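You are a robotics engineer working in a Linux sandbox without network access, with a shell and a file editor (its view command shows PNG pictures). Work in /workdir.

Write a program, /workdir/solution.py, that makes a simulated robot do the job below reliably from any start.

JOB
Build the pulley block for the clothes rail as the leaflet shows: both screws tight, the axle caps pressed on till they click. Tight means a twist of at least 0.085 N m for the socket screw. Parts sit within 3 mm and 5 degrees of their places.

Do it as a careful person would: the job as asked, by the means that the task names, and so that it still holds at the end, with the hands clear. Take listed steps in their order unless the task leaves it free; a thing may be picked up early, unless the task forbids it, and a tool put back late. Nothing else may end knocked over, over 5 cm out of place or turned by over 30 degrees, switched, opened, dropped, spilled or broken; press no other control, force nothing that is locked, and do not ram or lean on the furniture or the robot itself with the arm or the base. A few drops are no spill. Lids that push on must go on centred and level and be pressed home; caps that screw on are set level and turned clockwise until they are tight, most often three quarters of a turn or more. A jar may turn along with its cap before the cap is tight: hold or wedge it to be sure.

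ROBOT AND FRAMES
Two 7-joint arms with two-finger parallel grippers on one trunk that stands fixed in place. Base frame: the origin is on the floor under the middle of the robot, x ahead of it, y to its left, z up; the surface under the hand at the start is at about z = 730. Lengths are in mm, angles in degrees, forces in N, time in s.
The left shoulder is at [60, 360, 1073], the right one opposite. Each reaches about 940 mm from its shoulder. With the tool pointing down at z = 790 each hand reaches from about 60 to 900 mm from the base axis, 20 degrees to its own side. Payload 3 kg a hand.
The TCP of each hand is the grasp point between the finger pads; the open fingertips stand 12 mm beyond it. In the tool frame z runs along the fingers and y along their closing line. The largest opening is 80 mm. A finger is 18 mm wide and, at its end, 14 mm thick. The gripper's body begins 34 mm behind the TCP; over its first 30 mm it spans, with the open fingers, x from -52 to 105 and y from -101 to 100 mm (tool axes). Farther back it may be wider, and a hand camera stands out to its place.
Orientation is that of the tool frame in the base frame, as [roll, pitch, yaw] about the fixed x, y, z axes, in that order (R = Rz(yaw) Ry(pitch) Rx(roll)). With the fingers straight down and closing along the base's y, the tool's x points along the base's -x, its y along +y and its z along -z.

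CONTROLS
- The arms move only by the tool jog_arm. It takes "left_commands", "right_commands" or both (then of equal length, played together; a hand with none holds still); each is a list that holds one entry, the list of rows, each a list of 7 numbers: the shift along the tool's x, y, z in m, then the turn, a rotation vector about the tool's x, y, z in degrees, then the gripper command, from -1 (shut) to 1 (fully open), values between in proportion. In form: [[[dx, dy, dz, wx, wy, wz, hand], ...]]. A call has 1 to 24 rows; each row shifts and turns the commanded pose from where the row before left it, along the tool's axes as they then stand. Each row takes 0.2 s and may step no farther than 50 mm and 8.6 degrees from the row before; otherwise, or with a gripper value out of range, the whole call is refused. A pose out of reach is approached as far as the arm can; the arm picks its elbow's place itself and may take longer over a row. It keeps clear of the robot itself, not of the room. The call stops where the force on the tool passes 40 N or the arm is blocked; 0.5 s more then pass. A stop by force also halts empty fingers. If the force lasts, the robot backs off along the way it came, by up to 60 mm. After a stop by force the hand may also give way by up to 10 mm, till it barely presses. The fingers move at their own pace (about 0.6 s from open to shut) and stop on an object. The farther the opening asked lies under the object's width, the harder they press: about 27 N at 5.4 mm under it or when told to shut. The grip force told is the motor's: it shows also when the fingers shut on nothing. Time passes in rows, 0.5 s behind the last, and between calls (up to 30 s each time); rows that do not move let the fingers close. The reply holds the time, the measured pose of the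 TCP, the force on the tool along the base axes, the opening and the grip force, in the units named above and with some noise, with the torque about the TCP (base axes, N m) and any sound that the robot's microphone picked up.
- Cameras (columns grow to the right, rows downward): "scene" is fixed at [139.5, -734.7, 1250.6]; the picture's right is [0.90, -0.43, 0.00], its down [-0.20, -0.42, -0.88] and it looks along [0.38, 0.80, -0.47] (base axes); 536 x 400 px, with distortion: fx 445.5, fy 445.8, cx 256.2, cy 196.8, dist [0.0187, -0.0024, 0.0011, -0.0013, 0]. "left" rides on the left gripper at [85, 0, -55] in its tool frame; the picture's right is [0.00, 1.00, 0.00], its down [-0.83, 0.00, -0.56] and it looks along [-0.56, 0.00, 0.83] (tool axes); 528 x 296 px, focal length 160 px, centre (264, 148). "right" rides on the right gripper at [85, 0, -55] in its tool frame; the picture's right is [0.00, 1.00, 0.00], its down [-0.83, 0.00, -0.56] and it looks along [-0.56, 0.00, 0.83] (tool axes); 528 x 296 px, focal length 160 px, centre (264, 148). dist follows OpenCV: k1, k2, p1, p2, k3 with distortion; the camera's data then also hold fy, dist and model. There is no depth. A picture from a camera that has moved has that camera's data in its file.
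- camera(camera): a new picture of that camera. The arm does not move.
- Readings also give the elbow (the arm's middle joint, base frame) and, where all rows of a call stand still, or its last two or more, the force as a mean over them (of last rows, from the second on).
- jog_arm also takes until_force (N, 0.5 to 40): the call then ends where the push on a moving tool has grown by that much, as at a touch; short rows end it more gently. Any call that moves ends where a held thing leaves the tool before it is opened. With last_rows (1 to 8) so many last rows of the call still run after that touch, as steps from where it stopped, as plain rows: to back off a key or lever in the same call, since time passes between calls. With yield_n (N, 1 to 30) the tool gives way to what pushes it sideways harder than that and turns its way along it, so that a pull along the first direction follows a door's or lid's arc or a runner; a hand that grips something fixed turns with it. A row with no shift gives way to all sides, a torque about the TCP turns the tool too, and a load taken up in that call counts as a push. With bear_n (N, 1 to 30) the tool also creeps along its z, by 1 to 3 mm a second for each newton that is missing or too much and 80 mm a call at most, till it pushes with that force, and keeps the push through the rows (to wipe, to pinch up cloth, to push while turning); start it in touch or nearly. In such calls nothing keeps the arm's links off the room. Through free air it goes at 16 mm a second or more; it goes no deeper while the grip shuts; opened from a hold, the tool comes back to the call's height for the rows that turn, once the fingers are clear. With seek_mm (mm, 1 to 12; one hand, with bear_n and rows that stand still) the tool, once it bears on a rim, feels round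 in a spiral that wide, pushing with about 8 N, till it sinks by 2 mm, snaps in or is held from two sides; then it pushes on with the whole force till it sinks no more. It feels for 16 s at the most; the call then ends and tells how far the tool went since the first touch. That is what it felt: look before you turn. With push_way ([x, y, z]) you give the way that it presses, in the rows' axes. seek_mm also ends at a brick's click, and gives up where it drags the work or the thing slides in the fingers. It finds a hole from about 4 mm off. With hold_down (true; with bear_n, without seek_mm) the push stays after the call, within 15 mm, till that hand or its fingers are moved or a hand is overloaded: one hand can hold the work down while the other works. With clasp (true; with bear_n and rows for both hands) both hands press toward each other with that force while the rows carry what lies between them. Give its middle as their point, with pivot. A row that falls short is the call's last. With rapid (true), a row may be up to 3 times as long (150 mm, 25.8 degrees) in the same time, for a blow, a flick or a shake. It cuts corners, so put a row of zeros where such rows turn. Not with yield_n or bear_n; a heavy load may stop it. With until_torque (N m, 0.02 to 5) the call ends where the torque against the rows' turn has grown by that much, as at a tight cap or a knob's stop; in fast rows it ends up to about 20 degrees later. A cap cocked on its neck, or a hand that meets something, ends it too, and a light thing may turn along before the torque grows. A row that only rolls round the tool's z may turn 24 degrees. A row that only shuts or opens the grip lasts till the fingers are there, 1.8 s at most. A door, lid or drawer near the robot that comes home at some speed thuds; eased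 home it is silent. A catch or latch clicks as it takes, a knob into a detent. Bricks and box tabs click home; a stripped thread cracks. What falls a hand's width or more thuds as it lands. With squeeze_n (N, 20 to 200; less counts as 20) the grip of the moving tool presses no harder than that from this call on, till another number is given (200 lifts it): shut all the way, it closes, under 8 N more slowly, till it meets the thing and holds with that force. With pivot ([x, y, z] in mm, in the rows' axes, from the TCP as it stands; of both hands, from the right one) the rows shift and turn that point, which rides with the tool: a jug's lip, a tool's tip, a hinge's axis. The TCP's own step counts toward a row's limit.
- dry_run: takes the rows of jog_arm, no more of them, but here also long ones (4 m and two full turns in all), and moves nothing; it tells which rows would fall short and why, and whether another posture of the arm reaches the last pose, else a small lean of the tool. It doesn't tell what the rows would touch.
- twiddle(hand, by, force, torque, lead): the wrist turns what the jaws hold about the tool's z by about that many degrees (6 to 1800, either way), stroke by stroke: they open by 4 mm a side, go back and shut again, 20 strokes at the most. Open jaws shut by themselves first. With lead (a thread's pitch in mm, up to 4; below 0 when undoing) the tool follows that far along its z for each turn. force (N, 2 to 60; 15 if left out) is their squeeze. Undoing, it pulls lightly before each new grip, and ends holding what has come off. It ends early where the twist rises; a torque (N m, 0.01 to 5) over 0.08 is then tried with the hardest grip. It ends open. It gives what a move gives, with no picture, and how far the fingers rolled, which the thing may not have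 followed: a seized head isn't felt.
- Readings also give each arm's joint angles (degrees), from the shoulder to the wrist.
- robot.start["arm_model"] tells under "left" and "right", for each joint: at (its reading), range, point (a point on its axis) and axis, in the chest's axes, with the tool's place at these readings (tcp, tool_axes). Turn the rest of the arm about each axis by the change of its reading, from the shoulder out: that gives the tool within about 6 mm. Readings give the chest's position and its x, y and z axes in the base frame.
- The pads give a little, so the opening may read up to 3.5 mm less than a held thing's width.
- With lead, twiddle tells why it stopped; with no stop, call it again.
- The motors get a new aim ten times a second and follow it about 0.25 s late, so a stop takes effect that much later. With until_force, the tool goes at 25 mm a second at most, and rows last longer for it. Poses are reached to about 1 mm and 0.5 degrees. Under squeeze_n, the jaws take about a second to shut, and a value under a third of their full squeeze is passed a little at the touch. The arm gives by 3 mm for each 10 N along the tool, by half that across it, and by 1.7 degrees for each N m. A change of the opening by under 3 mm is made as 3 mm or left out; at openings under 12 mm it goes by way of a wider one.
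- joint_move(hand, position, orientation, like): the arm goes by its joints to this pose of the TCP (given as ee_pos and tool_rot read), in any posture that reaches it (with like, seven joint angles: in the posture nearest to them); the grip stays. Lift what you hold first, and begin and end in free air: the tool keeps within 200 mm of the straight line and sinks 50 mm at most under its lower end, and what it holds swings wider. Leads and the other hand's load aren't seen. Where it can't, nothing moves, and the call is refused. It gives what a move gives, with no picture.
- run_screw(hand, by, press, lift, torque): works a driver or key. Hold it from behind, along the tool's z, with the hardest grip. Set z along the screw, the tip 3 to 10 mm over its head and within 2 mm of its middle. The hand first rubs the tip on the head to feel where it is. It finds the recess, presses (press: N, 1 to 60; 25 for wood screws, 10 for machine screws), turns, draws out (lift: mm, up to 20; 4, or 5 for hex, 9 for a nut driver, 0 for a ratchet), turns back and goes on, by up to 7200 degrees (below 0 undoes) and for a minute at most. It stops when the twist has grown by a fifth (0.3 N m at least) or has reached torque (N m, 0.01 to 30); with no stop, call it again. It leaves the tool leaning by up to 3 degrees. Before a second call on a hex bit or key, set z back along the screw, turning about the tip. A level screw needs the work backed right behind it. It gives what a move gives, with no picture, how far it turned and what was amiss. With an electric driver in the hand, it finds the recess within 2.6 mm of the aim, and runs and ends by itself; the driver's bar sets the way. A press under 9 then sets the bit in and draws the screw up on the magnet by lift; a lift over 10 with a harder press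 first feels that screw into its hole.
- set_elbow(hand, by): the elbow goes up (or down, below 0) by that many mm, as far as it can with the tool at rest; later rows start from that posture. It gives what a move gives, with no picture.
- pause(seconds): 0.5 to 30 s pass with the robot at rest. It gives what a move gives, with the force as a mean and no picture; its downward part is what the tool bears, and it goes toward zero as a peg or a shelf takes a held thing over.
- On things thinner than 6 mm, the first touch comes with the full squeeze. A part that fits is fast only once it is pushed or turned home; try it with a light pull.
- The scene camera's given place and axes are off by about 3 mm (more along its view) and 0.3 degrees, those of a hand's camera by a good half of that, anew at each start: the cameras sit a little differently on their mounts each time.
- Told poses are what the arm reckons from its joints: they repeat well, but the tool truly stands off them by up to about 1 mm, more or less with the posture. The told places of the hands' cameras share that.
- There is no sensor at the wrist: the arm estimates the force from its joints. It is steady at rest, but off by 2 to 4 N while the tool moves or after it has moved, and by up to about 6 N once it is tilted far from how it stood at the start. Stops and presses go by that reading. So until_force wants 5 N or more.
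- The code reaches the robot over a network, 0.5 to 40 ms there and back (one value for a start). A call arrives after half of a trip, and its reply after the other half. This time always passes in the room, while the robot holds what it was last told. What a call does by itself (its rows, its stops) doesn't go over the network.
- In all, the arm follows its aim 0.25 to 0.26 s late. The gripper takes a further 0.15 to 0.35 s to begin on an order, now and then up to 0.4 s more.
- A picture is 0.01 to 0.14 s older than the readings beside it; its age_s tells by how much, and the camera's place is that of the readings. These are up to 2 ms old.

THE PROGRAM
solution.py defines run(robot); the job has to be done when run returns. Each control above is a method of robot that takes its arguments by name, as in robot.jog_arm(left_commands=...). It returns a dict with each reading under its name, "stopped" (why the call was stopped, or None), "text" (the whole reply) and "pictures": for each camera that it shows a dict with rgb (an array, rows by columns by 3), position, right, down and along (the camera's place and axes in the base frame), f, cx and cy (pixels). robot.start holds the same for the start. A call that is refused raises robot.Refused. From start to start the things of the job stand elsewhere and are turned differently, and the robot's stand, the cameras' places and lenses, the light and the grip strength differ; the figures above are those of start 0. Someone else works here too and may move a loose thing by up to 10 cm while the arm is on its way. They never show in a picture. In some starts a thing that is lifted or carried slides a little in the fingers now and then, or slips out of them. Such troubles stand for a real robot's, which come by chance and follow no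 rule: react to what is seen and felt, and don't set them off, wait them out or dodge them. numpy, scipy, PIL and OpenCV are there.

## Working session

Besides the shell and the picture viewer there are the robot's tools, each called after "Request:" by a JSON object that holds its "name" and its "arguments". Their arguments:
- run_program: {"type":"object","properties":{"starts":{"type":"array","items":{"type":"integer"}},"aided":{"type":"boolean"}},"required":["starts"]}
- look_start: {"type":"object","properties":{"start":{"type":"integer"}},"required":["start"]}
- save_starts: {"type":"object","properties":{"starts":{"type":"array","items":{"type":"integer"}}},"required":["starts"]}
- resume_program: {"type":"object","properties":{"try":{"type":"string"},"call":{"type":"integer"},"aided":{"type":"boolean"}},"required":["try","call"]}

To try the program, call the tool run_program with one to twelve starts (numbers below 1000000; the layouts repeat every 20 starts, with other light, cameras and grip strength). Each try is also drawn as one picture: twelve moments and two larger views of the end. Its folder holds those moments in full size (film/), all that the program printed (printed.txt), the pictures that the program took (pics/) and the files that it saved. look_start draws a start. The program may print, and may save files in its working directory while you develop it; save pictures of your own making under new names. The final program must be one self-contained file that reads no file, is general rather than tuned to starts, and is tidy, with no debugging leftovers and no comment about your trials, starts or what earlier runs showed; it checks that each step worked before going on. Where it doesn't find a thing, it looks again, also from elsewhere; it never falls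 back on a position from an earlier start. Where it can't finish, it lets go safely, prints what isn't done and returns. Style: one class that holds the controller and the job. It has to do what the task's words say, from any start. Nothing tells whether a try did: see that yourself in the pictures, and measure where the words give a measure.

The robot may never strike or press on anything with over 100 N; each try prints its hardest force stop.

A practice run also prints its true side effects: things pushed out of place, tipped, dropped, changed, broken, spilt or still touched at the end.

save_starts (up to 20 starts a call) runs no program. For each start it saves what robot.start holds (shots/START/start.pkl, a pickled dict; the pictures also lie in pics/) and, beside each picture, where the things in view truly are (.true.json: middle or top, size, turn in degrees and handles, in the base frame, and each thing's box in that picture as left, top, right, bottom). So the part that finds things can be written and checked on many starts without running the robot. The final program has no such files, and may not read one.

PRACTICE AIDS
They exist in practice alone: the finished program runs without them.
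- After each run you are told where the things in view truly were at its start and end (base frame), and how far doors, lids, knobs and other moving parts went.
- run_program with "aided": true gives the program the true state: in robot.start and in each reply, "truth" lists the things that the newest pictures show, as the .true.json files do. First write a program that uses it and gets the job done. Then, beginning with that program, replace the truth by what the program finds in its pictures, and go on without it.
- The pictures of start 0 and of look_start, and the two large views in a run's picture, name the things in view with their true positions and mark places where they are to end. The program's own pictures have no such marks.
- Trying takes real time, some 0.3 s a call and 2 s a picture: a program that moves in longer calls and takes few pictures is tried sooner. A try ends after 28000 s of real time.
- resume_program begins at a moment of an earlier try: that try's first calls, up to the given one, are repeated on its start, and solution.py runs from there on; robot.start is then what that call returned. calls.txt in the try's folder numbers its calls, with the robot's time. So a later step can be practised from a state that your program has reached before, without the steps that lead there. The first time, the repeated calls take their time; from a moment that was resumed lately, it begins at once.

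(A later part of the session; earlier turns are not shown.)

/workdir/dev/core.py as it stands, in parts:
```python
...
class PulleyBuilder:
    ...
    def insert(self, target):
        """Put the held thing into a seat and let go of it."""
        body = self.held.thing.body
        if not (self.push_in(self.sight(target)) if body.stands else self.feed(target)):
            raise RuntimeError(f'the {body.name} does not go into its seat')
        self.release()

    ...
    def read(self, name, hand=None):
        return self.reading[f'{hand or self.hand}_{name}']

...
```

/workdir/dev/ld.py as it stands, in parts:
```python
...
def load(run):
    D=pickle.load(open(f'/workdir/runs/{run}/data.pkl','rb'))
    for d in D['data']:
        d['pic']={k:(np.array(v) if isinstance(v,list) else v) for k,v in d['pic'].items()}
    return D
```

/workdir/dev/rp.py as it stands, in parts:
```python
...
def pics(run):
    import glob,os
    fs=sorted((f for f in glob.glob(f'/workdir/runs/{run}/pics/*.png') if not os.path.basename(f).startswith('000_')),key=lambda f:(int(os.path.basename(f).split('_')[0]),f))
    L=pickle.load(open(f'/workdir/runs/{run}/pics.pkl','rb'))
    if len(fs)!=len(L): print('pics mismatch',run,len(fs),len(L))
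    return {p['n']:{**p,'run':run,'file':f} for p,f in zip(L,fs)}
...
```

```bash
cd /workdir/dev; sed -n 283,506p p2.py
```

```text
    def lower(self, target, force, stride=3):
        """Let the held thing down toward a pose till it meets something; gives the height that is left."""
        tool = target @ np.linalg.inv(self.held.hold)
        self.settle(tool)
        self.move(raised(tool, -2), stride=stride, until_force=force)
        return self.tool()[2, 3] - tool[2, 3]

    def sweep(self, thing):
        """Push a thing that the fingers cannot get round toward open ground, with the side of the shut fingers."""
        self.guesses.append(thing.near)
        start, end = self.way_to_sweep(thing)
        self.travel(start, 0)
        self.descend(start)
        self.move(end, stride=4, until_force=10)
        thing.near = thing.near + 0.8 * (self.tool() - start)[:3, 3]

    def set_down(self, target):
        tool = target @ np.linalg.inv(self.held.hold)
        self.travel(tool)
        self.move(tool, stride=3, until_force=6)
        self.release()

    def release(self):
        held, self.held = self.held, None
        held.thing.place = self.tool() @ held.hold
        held.thing.near = carry(held.thing.place, held.thing.body.middle)
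        self.set_fingers(min(80, held.width + 10))

    def feel(self, tool):
        """Let the hand down till it touches something; gives how far above a pose that is."""
        self.move(raised(tool, -8), stride=1.5, until_force=6)
        return self.tool()[2, 3] - tool[2, 3]

    def descend(self, tool):
        self.settle(tool)
        for force in 7, 11:
            self.move(tool, stride=4, until_force=force)
            if self.tool()[2, 3] < tool[2, 3] + 1.5:
                return
        raise RuntimeError('the hand met something on its way down')

    # Planning

    def strain(self, tool):
        """How awkward a pose is for the arm; infinite where it is out of range."""
        yaw, pitch, roll = tool_angles(self.hand, tool)
        turn = abs(yaw - easy_yaw(self.hand, tool[:3, 3]))
        reach = reach_to(self.hand, tool[:3, 3])
        outward = tool[:2, 2] @ (tool[:2, 3] - SHOULDERS[self.hand]) / reach
        cramp = max(0, 295 - reach_to(self.hand, carry(tool, FLANGE_IN_HAND)))
        if turn > 145 or abs(roll) > 20 or not -40 < pitch < 72 or outward > 0.35 or cramp > 60 or reach > self.REACH:
            return np.inf
        posture = 0.03 * turn + 0.2 * max(0, turn - 110) + 0.5 * abs(pitch) + abs(roll) + 0.4 * cramp + 60 * max(0, outward - 0.15)
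        return posture + self.attempt * 3 * self.chance.random()

    def surroundings(self, thing, place):
        """What stands round a thing at a place, widened by the room that the hand needs and that it likes."""
        terrain = self.terrain(thing)
        cover = np.zeros_like(terrain)
        stamp(cover, thing.body, place)
        terrain[cover > 0] = TABLE
        return widened(terrain, self.margin), widened(terrain, 9)

    def grips(self, thing):
        """The ways to grip a thing where it lies, the best first."""
        body, found = thing.body, []
        near, roomy = self.surroundings(thing, thing.place)
        upright = lean_of(thing.place) < 45
        ends = [thing.place] + [thing.place @ pose(pitch=180)] * (body.two_ended and not upright)
        top = body.solids[:, 6].max()
        heights = [body.grip] if upright else [0] if body.stands else [0, 19]
        spins = body.spins if upright or not body.round else range(0, 360, 15)
        for place, height, spin, tilt in itertools.product(ends, heights, spins, range(-180, 180, 5)):
            tool = place @ tool_pose((0, 0, height), spin, tilt)
            if tool[2, 2] > -0.5 or self.strain(tool) == np.inf:
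                continue
            slant = np.clip(tool_angles(self.hand, tool)[1] / 20, -1, 1)
            across = carry(np.linalg.inv(tool) @ place, body.rims)[:, 1]
            tool = tool @ pose((4.5 * slant, (across.min() + across.max()) / 2, -5 - 2.5 * abs(slant)))
            width = body.width if body.round else round(np.ptp(across))
            opening = min(80, np.ptp(across) + (14 if upright or body.stands else 11))
            spare = 2.5 + (0.8 * (top - body.grip) if upright else 2.2 - 1.5 * abs(slant))
            points = hand_points(width, opening)
            rise = max(0, 1 - clearance(near, points, tool))
            tool = raised(tool, rise)
            hold = np.linalg.inv(tool) @ place
            if rise <= spare and distance(body, carry(np.linalg.inv(hold), GRIPPER)).min() > 1:
                cost = self.strain(tool) + 3 * rise + 20 * (clearance(roomy, points, tool) < 0)
                found.append(Record(cost=cost, thing=thing, tool=tool, hold=hold, width=width, opening=opening))
        return sorted(found, key=lambda grip: grip.cost)

    def ways_into(self, thing, seat, slack):
        """The ways to bring a thing straight into a seat, or to within a slack above it, the best first."""
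        near, roomy = self.surroundings(thing, self.frame() @ pose(seat))
        ways = []
        for grip in self.grips(thing)[:40 if lean_of(thing.place) < 5 else None]:
            points = hand_points(grip.width, grip.width + 10)
            for turn in thing.body.turns:
                target = self.frame() @ pose(seat, turn)
                tool = target @ np.linalg.inv(grip.hold)
                cost = self.strain(tool)
                rise = np.inf if cost == np.inf else max(0, 0.5 - clearance(near, points, tool))
                if rise <= slack:
                    swing = abs(tool_angles(self.hand, tool)[0] - tool_angles(self.hand, grip.tool)[0])
                    cost += grip.cost + 0.03 * swing + rise + 20 * (clearance(roomy, points, raised(tool, rise)) < 0)
                    ways.append(Record(**{**vars(grip), 'cost': cost, 'target': raised(target, rise)}))
        return sorted(ways, key=lambda way: way.cost)

    def ways_aside(self, thing):
        """The ways to move a thing to a free spot and to turn it toward how it should stand, the best first."""
        grips = self.grips(thing)
        wanted = 0 if thing.body.stands else 88
        grips.sort(key=lambda grip: 0.2 * grip.cost + min(abs(lean_of(tool_pose((0, 0, 0), 0, pitch) @ grip.hold) - wanted)
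                                                          for pitch in range(-30, 51, 5)))
        return sorted((way for grip in grips[:6] for way in self.ways_down(grip)[:3]), key=lambda way: way.cost)

    def ways_down(self, grip):
        """The ways to set a thing down on a free spot of the board in a given grip, the best first."""
        body, terrain, ways = grip.thing.body, self.terrain(grip.thing), []
        room = room_on(terrain == BOARD)
        spots = carry(self.frame(), grid(280, 20))
        spots = spots[[max(reach_to(hand, spot) for hand in SIDES) < self.REACH and spot[0] > 330 for spot in spots]]
        costs = np.linalg.norm(spots - grip.thing.near, axis=1) - 20 * np.minimum(heights_at(room, spots), body.radius + 45 + 15 * self.attempt)
        spot, near = spots[np.argmin(costs + 60 * self.attempt * self.chance.random(len(costs)))], widened(terrain, 6)
        points = np.vstack([hand_points(grip.width, grip.width + 10), carry(grip.hold, body.rims)])
        for turn, pitch in itertools.product(range(-135, 136, 15), range(-35, 56, 5)):
            tool = tool_pose(spot, easy_yaw(self.hand, spot) + turn, pitch)
            tool[:2, 3] += spot[:2] - carry(tool @ grip.hold, body.middle)[:2]
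            tool = raised(tool, BOARD - carry(tool @ grip.hold, body.rims)[:, 2].min())
            drop = max(0, 0.5 - clearance(near, points, tool))
            target = raised(tool, drop) @ grip.hold
            if body.stands:
                askew = abs(offset(self.frame(), target)[5]) if body is UPPER_CHEEK else abs(abs(turn) - 90) / 3
            else:
                next_grip = tool_pose(target[:3, 3] + [0, 0, 13], heading_of(-target[:3, 2]), -30)
                askew = min(self.strain(next_grip), 80) + 80 * (clearance(near, GRIPPER, next_grip) < 0)
            cost = abs(lean_of(target) - (0 if body.stands else 88)) + 1.5 * drop + 0.15 * askew + 0.1 * self.strain(tool)
            ways.append(Record(**{**vars(grip), 'cost': cost + 0.2 * getattr(grip, 'cost', 0), 'target': target}))
        return sorted(ways, key=lambda way: way.cost)

    def way_to_sweep(self, thing):
        """Two poses between which the shut fingers push a thing into the most room."""
        body, terrain, points = thing.body, self.terrain(thing), hand_points(0, 0)
        rims, others, everything = carry(thing.place, body.rims), widened(terrain, self.margin - 1), widened(self.terrain(), self.margin - 1)
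        room = np.minimum(room_on(terrain <= BOARD), 45) + 0.3 * np.minimum(room_on(terrain < BOARD + 43), 120)
        steps = sorted(itertools.product(range(0, 360, 15), (30, 50, 75)), key=lambda step: 0.05 * step[1] + 4 * self.chance.random()
                       - heights_at(room, carry(pose(yaw=step[0]), (step[1], 0, 0)) + rims).mean())
        ground, parts = cv2.erode(terrain, np.ones((5, 5))), np.linspace(0, 1, 9)
        sunk = min(0, clearance(ground, body.rims, thing.place)) - (1.5 if thing.level else 8)
        yaws = easy_yaw(self.hand, thing.near) + np.array(sorted(range(-135, 136, 15), key=abs))
        for heading, length in steps:
            lane = pose(thing.near, heading)
            step, along, across = np.r_[lane[:3, 0] * length, 0, 0, 0], *carry(np.linalg.inv(lane), rims).T[:2]
            if min(clearance(ground, body.rims, nudged(thing.place, step * part)) for part in parts[2:]) < sunk:
                continue
            for pitch, lead, aside, yaw in itertools.product((0, 18), (12, 17, 23), (0, 7, -7), yaws):
                rear = along[np.abs(across - aside) < 10].min(initial=0)
                start = tool_pose(carry(lane, (rear - lead, aside, 0)), yaw, pitch) @ pose((0, 0, -FINGERTIP))
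                gap = clearance(everything, points, start)
                if gap > 1:
                    gap = min(gap, *(clearance(others, points, nudged(start, step * part)) for part in parts))
                if gap > 1 and self.strain(start) < np.inf:
                    start = raised(start, 1.5 - min(gap, thing.near[2] - rims[:, 2].min()))
                    return start, nudged(start, step)
        self.margin = 1
        raise RuntimeError(f'the hand finds no room at the {body.name}')

    # Seeing

    def frame(self):
        return self.frames[self.hand]

    def thing(self, body):
        return next(thing for thing in self.things if thing.body is body)

    def racked(self, thing):
        return thing.seat is not None and thing.seat == thing.home

    def doubts(self, fit):
        """How often the place of a fit was only a guess, or held nothing for the fingers."""
        return 0 if fit.seat else count_near(self.guesses, fit.middle)

    def terrain(self, without=None):
        terrain = self.ground.copy()
        for thing in self.things:
            if thing is not without and thing.place is not None:
                stamp(terrain, thing.body, thing.place)
        return terrain

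    def area(self):
        """Rows by columns of points, 3 mm apart, all over the part of the table where things can be."""
        xs, ys = np.meshgrid(np.arange(-228, 260, 3.0), np.arange(-540, 541, 3.0), indexing='ij')
        return carry(self.frame(), np.stack([xs, ys, 0 * xs], -1))

    def picture(self):
        shot = self.robot.camera(camera=self.hand)['pictures'][self.hand]
        return hand_view(shot, self.tool(), self.read('width'), self.mount[self.hand], self.board_colour.get(self.hand))

    def find_bench(self):
        for point in (500, -40, 1030), (600, -200, 1060), (600, 60, 1060), (380, -100, 1000):
            self.travel(tool_pose(point))
            frame = match_bench(self.picture())
            if frame is not None:
                self.frames = {hand: frame for hand in SIDES}
                self.furnish()
                return
        raise RuntimeError('the two cheeks are not to be seen')

    def map_ground(self):
        self.ground[:] = TABLE
        stamp(self.ground, FIXTURES, self.frame())

    def furnish(self):
        """Enter the fixtures and all the things that the job begins with."""
        frame = self.frame()
        self.map_ground()
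        self.things = [Record(body=body, home=home, goal=None, seat=home, place=frame @ pose(home), near=carry(frame, home), overview=None)
                       for body, home in CHEEKS + RACKED]
        self.things += [Record(body=body, home=None, goal=None, seat=None, place=None, near=carry(frame, (-100, 0, BOARD)), overview=None)
                        for body in LOOSE]

    def survey(self, stations):
        views = []
        for x, y, z in stations:
```

```bash
cd /workdir/dev; cat p_shapes.py p_bench.py p_hand.py; cat x_drill3.py; cat build.py
```

```text
def attitudes(leans, step=20, turn=360):
    return [pose(yaw=yaw, pitch=lean) for lean in leans for yaw in (range(0, turn, step) if lean % 180 else [0])]


def part(name, colour, solids, holes, **facts):
    """A thing that the robot handles.

    rests and leans: how it may lie on level and on uneven ground; grip: the height on its axis at which
    it is held; width: what the fingers span there; spins: the yaws of the hand on it; turns: the yaws in
    which it fits; stands: whether it keeps upright by itself; two_ended: whether either end may be up;
    tip: the radius and the height of a thin end; pocketed: whether its seat is a pocket;
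    clear and sure: the share of its edges that a picture has to show in a seat and elsewhere;
    play: how far from its seat it may seem to be.
    """
    usual = dict(middle=(0, 0, 0), round=True, spins=range(0, 360, 15), turns=range(0, 360, 15), stands=True, two_ended=False, tip=None,
                 pocketed=False, clear=0.35, sure=0.42, play=3.5)
    return shape(solids, holes, name=name, colour=colour, **{**usual, **facts})


def sheave(name, colour, radius):
    return part(name, colour, [disc(radius, (5.7, 7.5)), disc(radius, (-7.5, -5.7)), disc(radius - 6, (-5.7, 5.7))],
                [disc(8.2, (-7.5, 7.5))], rests=attitudes([0]) + attitudes([90], 15, 180), leans=attitudes([15, 30, 48], 30),
                grip=1.5, width=2 * radius, two_ended=True)


PLATE = slab((-26, 26), (-87, 91), (-6, 6), 14)
AXLE_HOLES = [disc(5.2, (-6, 6), y=25), disc(5.2, (-6, 6), y=-25)]
LOWER_CHEEK = part('lower cheek', 'black', [PLATE],
                   AXLE_HOLES + [disc(3, (-6, 2), y=71), disc(3, (-6, 2), y=-65), disc(10.5, (2, 6), y=-65),
                                 slab((-15.3, 15.3), (55.3, 87.5), (2, 6))], spacing=2, round=False)
UPPER_CHEEK = part('upper cheek', 'wood', [PLATE], AXLE_HOLES + [disc(3.3, (-6, 6), y=71), disc(3.3, (-6, 6), y=-65)],
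                   rests=[pose(yaw=yaw) for yaw in range(-88, 89, 4)],
                   leans=[pose((0, 0, 0), yaw, *tilt) for yaw in range(-48, 49, 6) for size in (12, 30, -12, -30) for tilt in ((size, 0), (0, size))]
                   + [pose(yaw=yaw, pitch=pitch) for yaw in range(-12, 13, 6) for pitch in (48, 66, -48, -66)],
                   spacing=2, round=False, grip=-2, width=52, spins=(90, 270), turns=[0], sure=0.35)
AXLE = part('axle', 'steel', [disc(5, (-22, 22)), disc(4, (-23, 23))], [], rests=attitudes([0, 90], 10, 180), leans=attitudes([40, 55, 72], 15),
            grip=10, width=10, stands=False, two_ended=True, play=2.5)
SCREW = part('socket screw', 'steel', [disc(3, (-23, 17)), disc(5, (17, 23))], [disc(2.6, (19, 23))],
             rests=attitudes([0, 87, 180], 10), leans=attitudes([40, 55, 70, 105, 120, 135], 15), grip=19.3, width=10, stands=False,
             tip=(3, -22), clear=0.33, play=4.5)
BUSH = part('flanged bush', 'yellow', [disc(12, (-8.75, -6.75)), disc(8, (-6.75, 8.75))], [disc(5.2, (-8.75, 8.75))],
            rests=attitudes([0, 104, 180]), leans=attitudes([20, 40, 75, 140], 30), grip=2.25, width=16)
LARGE_SHEAVE = sheave('large sheave', 'white', 25)
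SMALL_SHEAVE = sheave('small sheave', 'red', 20)
SPACER = part('spacer', 'blue', [disc(9.8, (-11, 11))], [disc(3.3, (-11, 11))], rests=attitudes([0]) + attitudes([90], 15, 180),
              leans=attitudes([25, 60], 30), grip=5, width=19.6, two_ended=True, pocketed=True, play=2.5)
CAP = part('axle cap', 'black', [disc(9.3, (-6.5, 4.5)), disc(8, (4.5, 6.5))], [disc(5, (-6.5, 3))],
           rests=attitudes([0, 90, 180]), leans=attitudes([30, 60, 120, 150], 30), grip=2, width=18.6, sure=0.5)
EYE = part('hanging eye', 'blue', [slab((-15, 15), (-15, 15), (-11, 11)), disc(15, (-3.5, 3.5), y=32.5)],
           [disc(3.3, (-11, 11)), disc(8, (-3.5, 3.5), y=32.5)],
           rests=[pose(yaw=yaw, pitch=pitch) for yaw in range(0, 360, 15) for pitch in (0, 90)],
           leans=[pose(yaw=yaw, roll=roll) for yaw in range(0, 360, 15) for roll in (-17, 20)],
           middle=(0, 11, 0), round=False, grip=6, width=30, spins=range(0, 360, 90), turns=[0], pocketed=True, play=2.5)
DRIVER = part('hex screwdriver', 'yellow', [disc(13.2, (-26.5, 35)), disc(10.8, (35, 40)), disc(2.2, (-98, -26.5))], [],
              rests=attitudes([90], 10), leans=attitudes([60, 74, 103, 114], 10), grip=10, width=27, spins=np.arange(22.5, 360, 45),
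              stands=False, tip=(2.4, -96.3), play=8)
DRIVER_TIP = (0, 0, -98)

# The bench's frame has its origin on the floor under the middle between the lower cheek's axle holes.
FIXTURES = Record(solids=np.array(
    [slab((-215, 155), (-289, 291), (TABLE, BOARD)),
     slab((-39, 39), (-45, 46), (BOARD, 748)), slab((-9, 9), (-96, 100), (BOARD, 748)), slab((82, 114), (-72, 75), (BOARD, 752)),
     slab((-95, -10), (153, 179), (BOARD, 762)), slab((-45, 35), (-177, -151), (BOARD, 762)), slab((50, 80), (-269, -239), (BOARD, 790))]
    + [slab((178 + (z - TABLE) / 2, 330), (-340, 340), (z, z + 5)) for z in range(TABLE, 995, 5)]))
CHEEKS = [(LOWER_CHEEK, (0, 0, 748)), (UPPER_CHEEK, (98, 0, 758))]
DRIVER_HOME = (65, -254, 844)
RACKED = [(AXLE, (-25, 166, 769)), (AXLE, (-80, 166, 769)), (SCREW, (-30, -164, 769)), (SCREW, (20, -164, 769)), (DRIVER, DRIVER_HOME)]
LOOSE = [EYE, LARGE_SHEAVE, SMALL_SHEAVE, SPACER, BUSH, BUSH, CAP, CAP]
STACK = [(AXLE, (0, 25, 769)), (AXLE, (0, -25, 769)), (BUSH, (0, 25, 762.75)), (BUSH, (0, -25, 762.75)),
         (LARGE_SHEAVE, (0, 25, 763.5)), (SMALL_SHEAVE, (0, -25, 763.5)), (EYE, (0, 71, 761)), (SPACER, (0, -65, 761))]
COVER_SEAT = (0, 0, 778)
SCREW_SEATS = [(0, 71, 772.5), (0, -65, 772.5)]
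CAP_SEATS = [(0, 25, 792), (0, -25, 792)]
TIGHT_HEAD = 790
def match_bench(view):
    """The bench's frame, from the dark and the light cheek side by side in a picture; None if they are not in it."""
    xs, ys = np.meshgrid(np.arange(250, 900, 2.0), np.arange(-450, 450, 2.0), indexing='ij')
    area = np.stack([xs, ys, 0 * xs + 759], -1)
    spots = pixels(view, carry(np.linalg.inv(view.camera), area))
    plan, clear = np.log(sample(view.image.mean(2), spots) + 6), sample(view.clear, spots) > 0.99
    plan[~clear] = np.median(plan[clear])
    plan -= cv2.blur(plan, (41, 41))
    window, yaws, scores = grid(110, 2).reshape(111, 111, 3), range(-45, 46, 3), []
    for yaw in yaws:
        local = carry(pose(yaw=-yaw), window) + [49, 0, 0]
        masks = [np.float32(distance(body, local - [*home[:2], 0]) < 0) for body, home in CHEEKS]
        dark, light = (cv2.filter2D(np.clip(plan, -0.3, 0.3), -1, mask / mask.sum()) for mask in masks)
        scores.append(light - dark)
    scores = np.array(scores)
    for _ in range(4):
        turn, row, column = np.unravel_index(np.argmax(scores), scores.shape)
        scores[:, np.linalg.norm(area - area[row, column], axis=2) < 40] = -1
        frame = pose([*area[row, column, :2], 0], yaws[turn]) @ pose((-49, 0, 0))
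        frame = nudged(frame, fit_edges([(view, body) for body, _ in CHEEKS],
                                        lambda change: [np.linalg.inv(view.camera) @ nudged(frame, change) @ pose(home) for _, home in CHEEKS],
                                        [5, 5, 0, 0, 0, 3], (3, 2, 1)))
        match_bench.score = min(edge_support([view], body, frame @ pose(home))[0][0] for body, home in CHEEKS); match_bench.n = _  # DEV
        if all(edge_support([view], body, frame @ pose(home))[0][0] > 0.48 for body, home in CHEEKS):
            return frame
    return None


def fit_mount(views, frame):
    """How a camera is off its told pose, and the bench's frame, from pictures of the cheeks."""
    def poses(values):
        return [nudged(frame, [*values[6:8], 0, 0, 0, values[8]]) @ pose(CHEEKS[0][1]),
                nudged(frame, [*values[9:12], 0, 0, values[12]]) @ pose(CHEEKS[1][1])]

    def relative(values):
        return [np.linalg.inv(view.told @ nudged(np.eye(4), values[:6])) @ place for view in views for place in poses(values)]

    values = fit_edges([(view, body) for view in views for body, _ in CHEEKS], relative,
                       [2, 2, 2, 0.2, 0.2, 0.2, 3, 3, 1, 3, 3, 0.1, 1], (6, 4, 3, 2, 1, 0.7, 0.7))
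    return nudged(np.eye(4), values[:6]), raised(poses(values)[0], -CHEEKS[0][1][2])
SIDES = {'left': 1, 'right': -1}
SHOULDERS = {'left': (60, 360), 'right': (60, -360)}
DOWN = np.diag([-1.0, 1, -1, 1])
CAMERA_IN_HAND = (85, 0, -55)
FLANGE_IN_HAND = (0, 0, -207)
FINGERTIP = 12


def tool_pose(position, yaw=0, pitch=0, roll=0):
    """The pose of a hand. Without turns it points down with its camera toward the robot; pitch raises the camera."""
    return pose(position, yaw, pitch, roll) @ DOWN


def raised(place, height):
    return nudged(place, [0, 0, height, 0, 0, 0])


def hop(count):
    """A small step aside for a repeated try; the steps fill a growing disc."""
    return 0.65 * count ** 0.5 * np.array([np.cos(2.4 * count), np.sin(2.4 * count), 0, 0, 0, 0])


def reach_to(hand, point):
    return np.hypot(*(point[:2] - SHOULDERS[hand]))


def easy_yaw(hand, point):
    """The yaw at a point that leaves the wrist in the middle of its range."""
    return heading_of(point[:2] - SHOULDERS[hand]) - 45 * SIDES[hand]


def tool_angles(hand, tool):
    """Yaw, pitch and roll of a hand, the yaw counted on through the wrist's range."""
    axes = tool @ DOWN
    yaw, pitch, roll = np.degrees(np.arctan2([axes[1, 0], -axes[2, 0], axes[2, 1]], [axes[0, 0], np.hypot(*axes[:2, 0]), axes[2, 2]]))
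    easy = easy_yaw(hand, tool[:3, 3])
    return np.array([easy + (yaw - easy + 180) % 360 - 180, pitch, roll])


def box_points(x, y, z, spacing):
    axes = [np.linspace(low, high, int(np.ceil((high - low) / spacing)) + 1) for low, high in (x, y, z)]
    points = np.stack(np.meshgrid(*axes), -1).reshape(-1, 3)
    return points[((points == points.min(0)) | (points == points.max(0))).any(1)]


GRIPPER = np.vstack([box_points((-25, 25), (-104, 104), (-110, -32), 9), box_points((-54, -20), (-27, 27), (-82, -42), 8),
                     box_points((20, 108), (-20, 20), (-102, -46), 8), box_points((-36, 36), (-94, 94), (-152, -106), 12),
                     *(outline(disc(radius, (z, z)), 12)[0] for radius, z in
                       [(48, -98), (48, -125), (48, -150), (48, -175), (110, -190), (110, -230), (110, -270)])])


def hand_points(shut, opened):
    """Points all over a hand whose fingers travel between two openings."""
    finger = np.vstack([box_points((-9, 9), (shut / 2, opened / 2 + 14), (-10, 12), 4),
                        box_points((-11, 11), (shut / 2, opened / 2 + 26), (-34, -10), 6)])
    return np.vstack([GRIPPER, finger, finger * [1, -1, 1]])


def clearance(terrain, points, place):
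    """How far the points of something at a pose are above the terrain."""
    points = carry(place, points)
    return (points[:, 2] - heights_at(terrain, points)).min()


def widened(terrain, margin):
    return cv2.dilate(terrain, np.ones((2 * margin + 1, 2 * margin + 1)))


def room_on(free):
    """For each cell of a terrain, how far it is from the nearest one that is not free."""
    return distance_transform_edt(free[::4, ::4]).repeat(4, 0).repeat(4, 1) * 4
LIMIT = 2000
PulleyBuilder.ATTEMPTS = 9
DROPS = 3
POOL = ['axle', 'socket screw', 'hex screwdriver']
def MAIN(b):
    rng = np.random.default_rng(int(b.robot.start['pictures']['scene']['rgb'].sum()))
    plan = list(rng.choice(POOL, DROPS, replace=False)); b.log('DRILL', plan); print('drill', *plan)
    jog = b.jog
    def drop(rows, **options):
        name = b.held and b.held.thing.body.name
        if name in plan and not options and len(rows) > 2 and np.abs(np.array(rows)[:, :2]).sum() > 40 and rng.random() < 0.8:
            plan.remove(name); k = int(rng.integers(0, min(len(rows), 21))); held = b.held
            b.log('DROP', name, k, len(rows))
            rows = [list(r) for r in rows[:k + 3]]
            for r in rows[k:]: r[6] = min(80, held.width + 16)
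            b.held = None; jog(rows); jog([[0] * 6 + [min(80, held.width + 16)]]); 
            b.opening[b.hand] = min(80, held.width + 16)
            held.thing.near = carry(b.tool() @ held.hold, held.thing.body.middle)
            held.thing.near[2] = heights_at(b.terrain(), held.thing.near) + 8
            raise RuntimeError(f'DRILL the {name} slipped')
        return jog(rows, **options)
    b.jog = drop
    b.build()
"""build.py [final | extra.py]"""
import sys, os
os.chdir(os.path.dirname(os.path.abspath(__file__)))
text = '\n\n\n'.join(open(f).read().strip('\n') for f in ('p1.py', 'p_shapes.py', 'p_hand.py', 'p_bench.py', 'p2.py')) + '\n'
open('core.py', 'w').write(text)
if sys.argv[1:] == ['final']:
    text = ''.join(l for l in text.splitlines(True) if not l.rstrip().endswith('# DEV'))
else:
    text += '\n\n' + open('devlog.py').read() + ''.join('\n\n' + open(f).read() for f in sys.argv[1:])
compile(text, 'solution.py', 'exec')
open('../solution.py', 'w').write(text)
print(len(text.splitlines()), 'lines')
```

```bash
cd /workdir; cat dev/devlog.py; ls -d */ | head -50; ls runs 2>/dev/null | tail -30
```

```text
import pickle as _pickle, time as _time, traceback as _tb


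def _install_logging():
    L = open('log.txt', 'w', buffering=1)
    S = Record(n=0, truth={}, b=None, pics=[], crops=[], depth=0, t0=_time.process_time())
    np.set_printoptions(suppress=True, precision=1, linewidth=200)
    def log(*a): print('%4d %6.1f' % (S.n, S.b.reading['clock']), *a, file=L)
    def things(r):
        T = r.get('truth')
        return [] if T is None else T['things'] if isinstance(T, dict) else T
    def truth_of(name, p):
        c = [t for t in S.truth.values() if t['name'] == name]
        if not c: return ''
        t = min(c, key=lambda t: np.linalg.norm(np.array(t['centre']) - p))
        return 'truth-est %s tilt %d yaw %d' % (np.array(t['centre']) - p, t['tilt'], t['yaw'])
    def centre(body, place): return carry(place, {'hanging eye': (0, 16.25, 0), 'hex screwdriver': (0, 0, -29), 'upper cheek': (0, 2, 0), 'lower cheek': (0, 2, 0)}.get(body.name, (0, 0, 0)))
    class Spy:
        def __init__(s, r): s.r = r; s.start = r.start; s.Refused = r.Refused
        def __getattr__(s, name):
            def call(**kw):
                S.n += 1
                if S.b.reading['clock'] > LIMIT: raise TimeoutError('dev limit')
                r = getattr(s.r, name)(**kw); b = S.b; h = b.hand
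                if things(r): S.truth = dict(enumerate(things(r)))
                extra = ' | '.join(l for l in r['text'].split('\n') if not l.startswith(('left_', 'right_', 'chest', 'clock', 'truth')) and 'joints allow' not in l)
                if name == 'jog_arm':
                    b.reading = r; held = ''
                    if b.held: held = 'HELD ' + truth_of(b.held.thing.body.name, centre(b.held.thing.body, b.tool() @ b.held.hold))
                    log('  jog', h[0], len(kw[h + '_commands'][0]), {k: v for k, v in kw.items() if 'comm' not in k} or '', np.array(r[h + '_ee_pos']), tool_angles(h, b.tool()),
                        'F', r[h + '_contact_force'], 'Mz', r[h + '_moment'][2], 'w', r[h + '_width'], held, extra[:110])
                elif name == 'camera':
                    S.pics.append(dict(n=S.n, hand=h, tool=b.tool(), width=b.read('width'), mount=b.mount[h], colour=b.board_colour.get(h), truth=things(r),
                                       shot={k: v for k, v in r['pictures'][h].items() if k != 'rgb'}, frame=b.frames.get(h),
                                       held=b.held and (b.held.thing.body.name, b.held.hold), things=[(t.body.name, t.place) for t in b.things]))
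                    log('  pic', len(S.pics) - 1, h)
                else: log('  ' + name, {k: v for k, v in r.items() if k not in ('text', 'truth', 'pictures')}, r['text'][:300])
                return r
            return call
    def crop(views, fit, title):
        for view in views[-3:]:
            e = drawn_edges(view, fit.body, np.linalg.inv(view.camera) @ fit.place)
            if not len(e.spots): continue
            c = (e.spots.max(0) + e.spots.min(0)) / 2; k = min(4, 150 / (np.ptp(e.spots, axis=0).max() + 12))
            M = np.float32([[-k, 0, 80 + k * c[0]], [0, -k, 80 + k * c[1]]])
            im = (255 * np.clip(cv2.warpAffine(view.image, M, (160, 160), flags=cv2.INTER_CUBIC) / 255, 0, 1) ** 0.65).astype(np.uint8)
            for u in (e.spots @ M[:, :2].T + M[:, 2])[::2]:
                if 0 <= u[0] < 159 and 0 <= u[1] < 159: im[int(u[1] + .5), int(u[0] + .5)] = (255, 0, 255)
            cv2.putText(im, '%d %s %.2f' % (S.n, title, fit.share), (1, 11), 0, .38, (0, 255, 255), 1)
            S.crops.append(im)
    def wrap_fit(name):
        f = globals()[name]
        def g(views, body, *a, **k):
            t = _time.process_time(); fit = f(views, body, *a, **k); p = centre(body, fit.place)
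            log('   ', name, len(views), body.name, p, 'moved', (fit.place - a[0])[:3, 3] if name == 'confirm' else '', 'lean %.0f share %.2f merit %.1f' % (lean_of(fit.place), fit.share, fit.merit),
                [(round(lean_of(g.place)), round(float(g.merit), 1)) for g in getattr(fit, 'rivals', [])[:3]] or '', truth_of(body.name, p), '%.1fs' % (_time.process_time() - t))
            if fit.share > .3 or name == 'confirm': crop(views if name != 'confirm' or len(views) < 3 else [], fit, name[:3])
            return fit
        globals()[name] = g
    wrap_fit('confirm'); wrap_fit('recognise')
    def wrap(name, after=None):
        f = getattr(PulleyBuilder, name)
        def g(b, *a, **k):
            log(name.upper(), b.hand, *[getattr(x, 'name', None) or getattr(getattr(x, 'body', None), 'name', None) or (x if isinstance(x, (tuple, str)) else '') for x in a])
            try: r = f(b, *a, **k)
            except Exception as e:
                if not getattr(e, 'seen', 0): log('SNAG', repr(e)); e.seen = 1
                raise
            if after: after(b, r, *a)
            return r
        setattr(PulleyBuilder, name, g)
    for name in ('fit', 'run_in', 'tighten', 'press', 'find', 'insert', 'set_down', 'check_seated', 'spot_loose_parts', 'cover', 'search', 'sweep', 'overlook'): wrap(name)
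    def wrap_held():
        f = fit_held
        def g(view, body, tool, hold):
            H = f(view, body, tool, hold); P = tool @ H; tip = [0, 0, body.solids[:, 5].min()]; sh = edge_support([view], body, P)[0][0]
            log('    sight', body.name, 'tip', (carry(P, tip) - carry(tool @ hold, tip)), 'lean %.1f share %.2f' % (lean_of(P), sh), truth_of(body.name, centre(body, P)))
            crop([view], Record(body=body, place=P, share=sh), 'held'); return H
        globals()['fit_held'] = g
        f2 = fit_tip
        def g2(view, body, tool, hold, slack):
            H = f2(view, body, tool, hold, slack); P = tool @ H
            log('    tip', body.name, g2.last[0], '%.2f' % g2.last[1], 'slack', slack, 'lean %.1f' % lean_of(P), truth_of(body.name, centre(body, P)))
            crop([view], Record(body=body, place=P, share=g2.last[1]), 'tip'); return H
        globals()['fit_tip'] = g2
    wrap_held()
    def wrap_trace():
        f = trace_rod
        def g(*a):
            r = f(*a); p, ax = r.middle, r.axis; log('    trace', p, 'lean %.0f yaw %.0f score %.2f' % (np.degrees(np.arccos(abs(ax[2]))), np.degrees(np.arctan2(ax[1], ax[0])), r.votes), truth_of('axle', p), truth_of('socket screw', p)); return r
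        globals()['trace_rod'] = g
    wrap_trace()
    wrap('sight', lambda b, r, target, *a, **k: log('    host', offset(target, r)[[0, 1, 5]]))
    wrap('take', lambda b, r, thing, ways, views: log('  ways', len(ways), ways and ('cost %.0f' % ways[0].cost, tool_angles(b.hand, ways[0].tool), tool_angles(b.hand, ways[0].target @ np.linalg.inv(ways[0].hold)), 'lean %.0f' % lean_of(ways[0].target))))
    wrap('calibrate', lambda b, r: log('  mount', b.mount[b.hand][:3, 3], 'frame', b.frame()[:2, 3], '%.2f' % np.degrees(b.frame()[1, 0]), truth_of('lower cheek', carry(b.frame(), (0, 2, 748))), 'score', match_bench.score))
    def run(robot):
        b = S.b = PulleyBuilder(Spy(robot)); b.log = log; b.S = S
        try: MAIN(b)
        except Exception: log(_tb.format_exc()); print(_tb.format_exc()[-300:])
        finally:
            log('END cpu %.0f' % (_time.process_time() - S.t0))
            _pickle.dump(S.pics, open('pics.pkl', 'wb'))
            for k in range(0, len(S.crops), 60):
                c = S.crops[k:k + 60]; c += [c[0] * 0] * (-len(c) % 10)
                cv2.imwrite('crops%d.jpg' % (k // 60), np.vstack([np.hstack(c[i:i + 10]) for i in range(0, len(c), 10)])[..., ::-1])
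    globals()['run'] = run


LIMIT = 1500
PulleyBuilder.ATTEMPTS = 7
def MAIN(b): b.build()


_install_logging()
dev/
pics/
runs/
shots/
start0/
031_start234
031_start235
031_start236
031_start237
031_start238
031_start239
032_start240
032_start241
032_start242
032_start243
032_start244
032_start245
032_start246
032_start247
032_start248
032_start249
032_start250
032_start251
033_start252
033_start253
033_start254
033_start255
033_start256
033_start257
033_start258
033_start259
033_start260
033_start261
033_start262
033_start263
```

```bash
cd /workdir; ls runs | cut -c1-3 | uniq -c | tr '\n' ' '; ls runs/033_start255; cat > /tmp/ax.py <<'E'
import pickle,sys,glob,numpy as np,re
sys.path.insert(0,'/workdir/dev')
np.set_printoptions(suppress=True,precision=1,linewidth=200)
for d in sorted(glob.glob('/workdir/runs/033_*'))[:4]:
    P=pickle.load(open(d+'/pics.pkl','rb'))
    last=None
    print(d)
    for p in P:
        ax=[t for t in p['truth'] if t['name']=='axle']
        s=[(tuple(np.round(t['centre'],-1)),round(t['tilt']/10)*10,round(t['yaw']/10)*10) for t in ax if t['tilt']>20]
        if s and s!=last: print(p['n'],[ {k:v for k,v in t.items() if k not in('box','name')} for t in ax if t['tilt']>20]); last=s
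E
python3 /tmp/ax.py | cut -c1-330 | head -40
```

```text
      1 002       1 003       1 004       1 005       1 006       1 007       1 008       1 009       1 010       4 011       1 013       8 014       3 015       1 016       5 017       1 018      12 019      12 020      12 021       1 022       1 023      12 024      12 025      12 026      12 027      12 028      12 029      12 030      12 031      12 032      12 033 calls.txt
crops0.jpg
crops1.jpg
crops2.jpg
film
film.png
log.txt
pics
pics.pkl
printed.txt
solution.py
/workdir/runs/033_start252
/workdir/runs/033_start253
51 [{'centre': [463.0, 111.0, 758.0], 'size': [10.0, 10.0, 46.0], 'yaw': -19.0, 'tilt': 82, 'foot_top_z': [748.0, 768.0]}]
74 [{'centre': [450.0, 214.0, 805.0], 'size': [10.0, 10.0, 46.0], 'yaw': 57.0, 'tilt': 171, 'foot_top_z': [782.0, 829.0]}]
90 [{'centre': [450.0, 215.0, 805.0], 'size': [10.0, 10.0, 46.0], 'yaw': 57.0, 'tilt': 171, 'foot_top_z': [781.0, 829.0]}]
189 [{'centre': [356.0, -33.0, 747.0], 'size': [10.0, 10.0, 46.0], 'yaw': -23.0, 'tilt': 90, 'foot_top_z': [740.0, 754.0]}]
243 [{'centre': [449.0, 216.0, 804.0], 'size': [10.0, 10.0, 46.0], 'yaw': 145.0, 'tilt': 180, 'foot_top_z': [781.0, 827.0]}]
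253 [{'centre': [450.0, 215.0, 769.0], 'size': [10.0, 10.0, 46.0], 'yaw': 145.0, 'tilt': 180, 'foot_top_z': [746.0, 792.0]}]
264 [{'centre': [475.0, 75.0, 797.0], 'size': [10.0, 10.0, 46.0], 'yaw': 145.0, 'tilt': 180, 'foot_top_z': [774.0, 820.0]}]
271 [{'centre': [475.0, 74.0, 769.0], 'size': [10.0, 10.0, 46.0], 'yaw': 145.0, 'tilt': 180, 'foot_top_z': [746.0, 792.0]}]
386 [{'centre': [475.0, 75.0, 769.0], 'size': [10.0, 10.0, 46.0], 'yaw': 145.0, 'tilt': 180, 'foot_top_z': [746.0, 792.0]}]
629 [{'centre': [474.0, 75.0, 769.0], 'size': [10.0, 10.0, 46.0], 'yaw': 148.0, 'tilt': 180, 'foot_top_z': [746.0, 792.0]}]
697 [{'centre': [475.0, 75.0, 769.0], 'size': [10.0, 10.0, 46.0], 'yaw': 146.0, 'tilt': 180, 'foot_top_z': [746.0, 792.0]}]
799 [{'centre': [474.0, 75.0, 769.0], 'size': [10.0, 10.0, 46.0], 'yaw': 147.0, 'tilt': 180, 'foot_top_z': [746.0, 792.0]}]
811 [{'centre': [475.0, 74.0, 769.0], 'size': [10.0, 10.0, 46.0], 'yaw': 146.0, 'tilt': 180, 'foot_top_z': [746.0, 792.0]}]
/workdir/runs/033_start254
108 [{'centre': [351.0, -123.0, 747.0], 'size': [10.0, 10.0, 46.0], 'yaw': 107.0, 'tilt': 90, 'foot_top_z': [741.0, 753.0]}]
418 [{'centre': [396.0, 166.0, 804.0], 'size': [10.0, 10.0, 46.0], 'yaw': -12.0, 'tilt': 180, 'foot_top_z': [781.0, 827.0]}]
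428 [{'centre': [395.0, 166.0, 769.0], 'size': [10.0, 10.0, 46.0], 'yaw': -12.0, 'tilt': 180, 'foot_top_z': [746.0, 792.0]}]
438 [{'centre': [476.0, -25.0, 797.0], 'size': [10.0, 10.0, 46.0], 'yaw': -101.0, 'tilt': 180, 'foot_top_z': [774.0, 820.0]}]
445 [{'centre': [476.0, -25.0, 769.0], 'size': [10.0, 10.0, 46.0], 'yaw': -102.0, 'tilt': 180, 'foot_top_z': [746.0, 792.0]}]
479 [{'centre': [476.0, -26.0, 769.0], 'size': [10.0, 10.0, 46.0], 'yaw': -102.0, 'tilt': 180, 'foot_top_z': [746.0, 792.0]}]
517 [{'centre': [474.0, -27.0, 769.0], 'size': [10.0, 10.0, 46.0], 'yaw': -78.0, 'tilt': 179, 'foot_top_z': [746.0, 792.0]}]
541 [{'centre': [475.0, -26.0, 769.0], 'size': [10.0, 10.0, 46.0], 'yaw': -78.0, 'tilt': 180, 'foot_top_z': [746.0, 792.0]}]
/workdir/runs/033_start255
```

```bash
cd /workdir; cat > /tmp/ax.py <<'E'
import pickle,sys,glob,numpy as np,re,os
np.set_printoptions(suppress=True,precision=1,linewidth=200)
rows=[]
for d in sorted(glob.glob('/workdir/runs/0[12345]*')):
    if not os.path.exists(d+'/log.txt') or not os.path.exists(d+'/pics.pkl'): continue
    log=open(d+'/log.txt').read().split('\n')
    slips=[]; pos=[]
    for l in log:
        m=re.match(r'\s*(\d+)\s+[\d.]+\s+jog . (\d+) .*?\[\s*([-\d.]+)\s+([-\d.]+)\s+([-\d.]+)\s*\]',l)
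        if m: pos.append(np.array([float(x) for x in m.groups()[2:]]))
        if 'axle slipped' in l and 'SNAG' in l:
            drill='DRILL' in l
            slips.append((int(l.split()[0]),drill,pos[-1],pos[-3 if drill else -2]))
    if not slips: continue
    try: P=pickle.load(open(d+'/pics.pkl','rb'))
    except Exception as e: print(d,e); continue
    for n,drill,stop,before in slips:
        Q=[p for p in P if p['n']>n]
        lying=None
        for p in Q[:6]:
            ax=[t for t in p['truth'] if t['name']=='axle' and 30<t['tilt']<150]
            if ax: lying=np.array(ax[0]['centre']); tl=ax[0]['tilt']; break
        res=None
        for a,b in zip(Q,Q[1:]):
            if b['held'] and b['held'][0]=='axle' and not a['held']:
                ax=[t for t in b['truth'] if t['name']=='axle' and t['centre'][2]>785]
                ch=(a['tool']@b['held'][1])[:3,2]
                if ax and abs(ch[2])<0.8:
                    here=[t for t in a['truth'] if t['name']=='axle' and 30<t['tilt']<150]
                    res=(ch*(1 if ax[0]['tilt']<90 else -1), np.array(here[0]['centre']) if here else None)
                break
        fr=P[-1]['frame']; inv=np.linalg.inv(fr); T=lambda p:(inv@np.r_[p,1])[:3]
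        if lying is None: print(d[-12:],'drill' if drill else 'NAT','not lying / unseen', T(stop)); continue
        if res is None or res[1] is None or np.linalg.norm(res[1]-lying)>25: print(d[-12:],'drill' if drill else 'NAT','lying',T(lying),'no label'); continue
        top=inv[:3,:3]@res[0]
        rows.append((drill,T(stop),T(before),T(lying),top))
        print(d[-12:],'drill' if drill else 'NAT','from',T(before).round(),'stop',T(stop).round(),'lying',T(lying).round(),'top',top)
pickle.dump(rows,open('/tmp/axrows.pkl','wb'))
E
python3 /tmp/ax.py | cut -c1-200
```

```text
/014_start77 NAT lying [109.8 269.8 747. ] no label
019_start128 drill not lying / unseen [ -1.6  34.9 811. ]
019_start129 drill lying [ 23.1 -20.7 759. ] no label
019_start130 drill from [-81. 164. 813.] stop [ -1. -26. 813.] lying [ 16. -40. 759.] top [ 0.7 -0.7  0. ]
019_start131 drill not lying / unseen [  0.7  24.5 812.1]
021_start132 drill not lying / unseen [-10.4  77.2 812.8]
021_start133 drill lying [-38.2 121.1 747. ] no label
021_start134 drill not lying / unseen [-35.6  61.5 813.7]
021_start135 drill not lying / unseen [ -9.7  80.8 811.9]
021_start136 NAT from [-81. 164. 784.] stop [-82. 164. 813.] lying [ 12. -42. 759.] top [ 0.7 -0.7 -0. ]
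021_start136 drill from [-82. 164. 812.] stop [ -2. -27. 813.] lying [ 12. -42. 759.] top [ 0.7 -0.7 -0. ]
021_start137 drill not lying / unseen [ -1.3  27.4 812.3]
021_start138 drill not lying / unseen [-54.3 103.3 811.9]
021_start139 drill not lying / unseen [-37.   57.3 813.7]
021_start140 drill lying [-22.7 120.2 747. ] no label
021_start141 drill not lying / unseen [ -1.1  24.7 811.4]
021_start142 drill not lying / unseen [-44.4  80.  811.9]
021_start143 drill not lying / unseen [ -0.8  22.7 812.5]
024_start146 NAT lying [-52.1  96.7 747. ] no label
024_start148 NAT not lying / unseen [-27.  166.3 812.2]
026_start178 NAT not lying / unseen [-36.9  67.6 813.8]
028_start193 drill not lying / unseen [-42.6  79.4 812.2]
028_start198 NAT not lying / unseen [-25.3 166.1 812.8]
028_start202 drill not lying / unseen [ -2.3  25.4 812. ]
029_start209 NAT not lying / unseen [-79.9 163.4 811.4]
030_start219 drill not lying / unseen [ -0.5 -24.9 813.1]
030_start220 drill not lying / unseen [ -8.3  77.8 811.4]
030_start221 drill not lying / unseen [ -7.1  53.9 813.1]
030_start221 drill lying [-49.6  92.5 747. ] no label
030_start223 drill not lying / unseen [-23.8 158.9 812.7]
030_start224 drill not lying / unseen [-42.2  82.2 812.2]
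030_start225 drill not lying / unseen [-12.1  81.1 811. ]
030_start226 drill not lying / unseen [-12.4 101.1 811.5]
030_start227 drill not lying / unseen [  1.6  26.7 811.8]
031_start228 drill from [-25. 165. 811.] stop [ -2.  35. 812.] lying [-34. 117. 747.] top [ 0.  1. -0.]
031_start229 drill not lying / unseen [ -2.3  33.  812.3]
031_start230 drill lying [  5.4   7.4 759. ] no label
031_start231 drill from [-82. 165. 812.] stop [ -3. -27. 812.] lying [  7.  -9. 759.] top [ 0.5  0.9 -0. ]
031_start233 drill not lying / unseen [-25.8  40.9 840.6]
031_start234 drill not lying / unseen [-10.4  77.6 813.6]
031_start235 drill not lying / unseen [  1.3 -26.5 812.5]
031_start236 drill not lying / unseen [ -8.6  80.2 812.4]
031_start237 drill from [-26. 168. 813.] stop [ -1.  26. 812.] lying [ -8.  79. 758.] top [-0.1  1.  -0. ]
031_start238 drill not lying / unseen [-12.9  99.7 812. ]
031_start239 drill lying [-12.9  63.9 758. ] no label
033_start252 drill not lying / unseen [ -7.4  77.4 811.7]
033_start253 drill from [-25. 164. 812.] stop [ -1.  33. 813.] lying [-12.  60. 758.] top [-0.1 -1.  -0. ]
033_start254 drill not lying / unseen [-51.6 101.8 811.4]
033_start255 drill not lying / unseen [  1.6  25.2 811.6]
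033_start256 drill lying [-23.5 125.5 747. ] no label
033_start256 NAT not lying / unseen [-26.7 166.4 812.2]
033_start257 drill lying [-10.  119.5 751. ] no label
033_start257 NAT from [-12. 121. 789.] stop [ 81. 181. 789.] lying [ 72. 172. 747.] top [-0.6 -0.8  0. ]
033_start258 drill not lying / unseen [ -0.3  25.4 811.5]
033_start259 drill not lying / unseen [-10.4  79.5 811.9]
033_start260 drill not lying / unseen [  1.2  21.5 811.1]
033_start261 drill not lying / unseen [  0.7  27.4 812.5]
033_start262 drill not lying / unseen [-10.7  -6.3 840. ]
033_start263 drill not lying / unseen [ -2.4  25.7 812.1]
```

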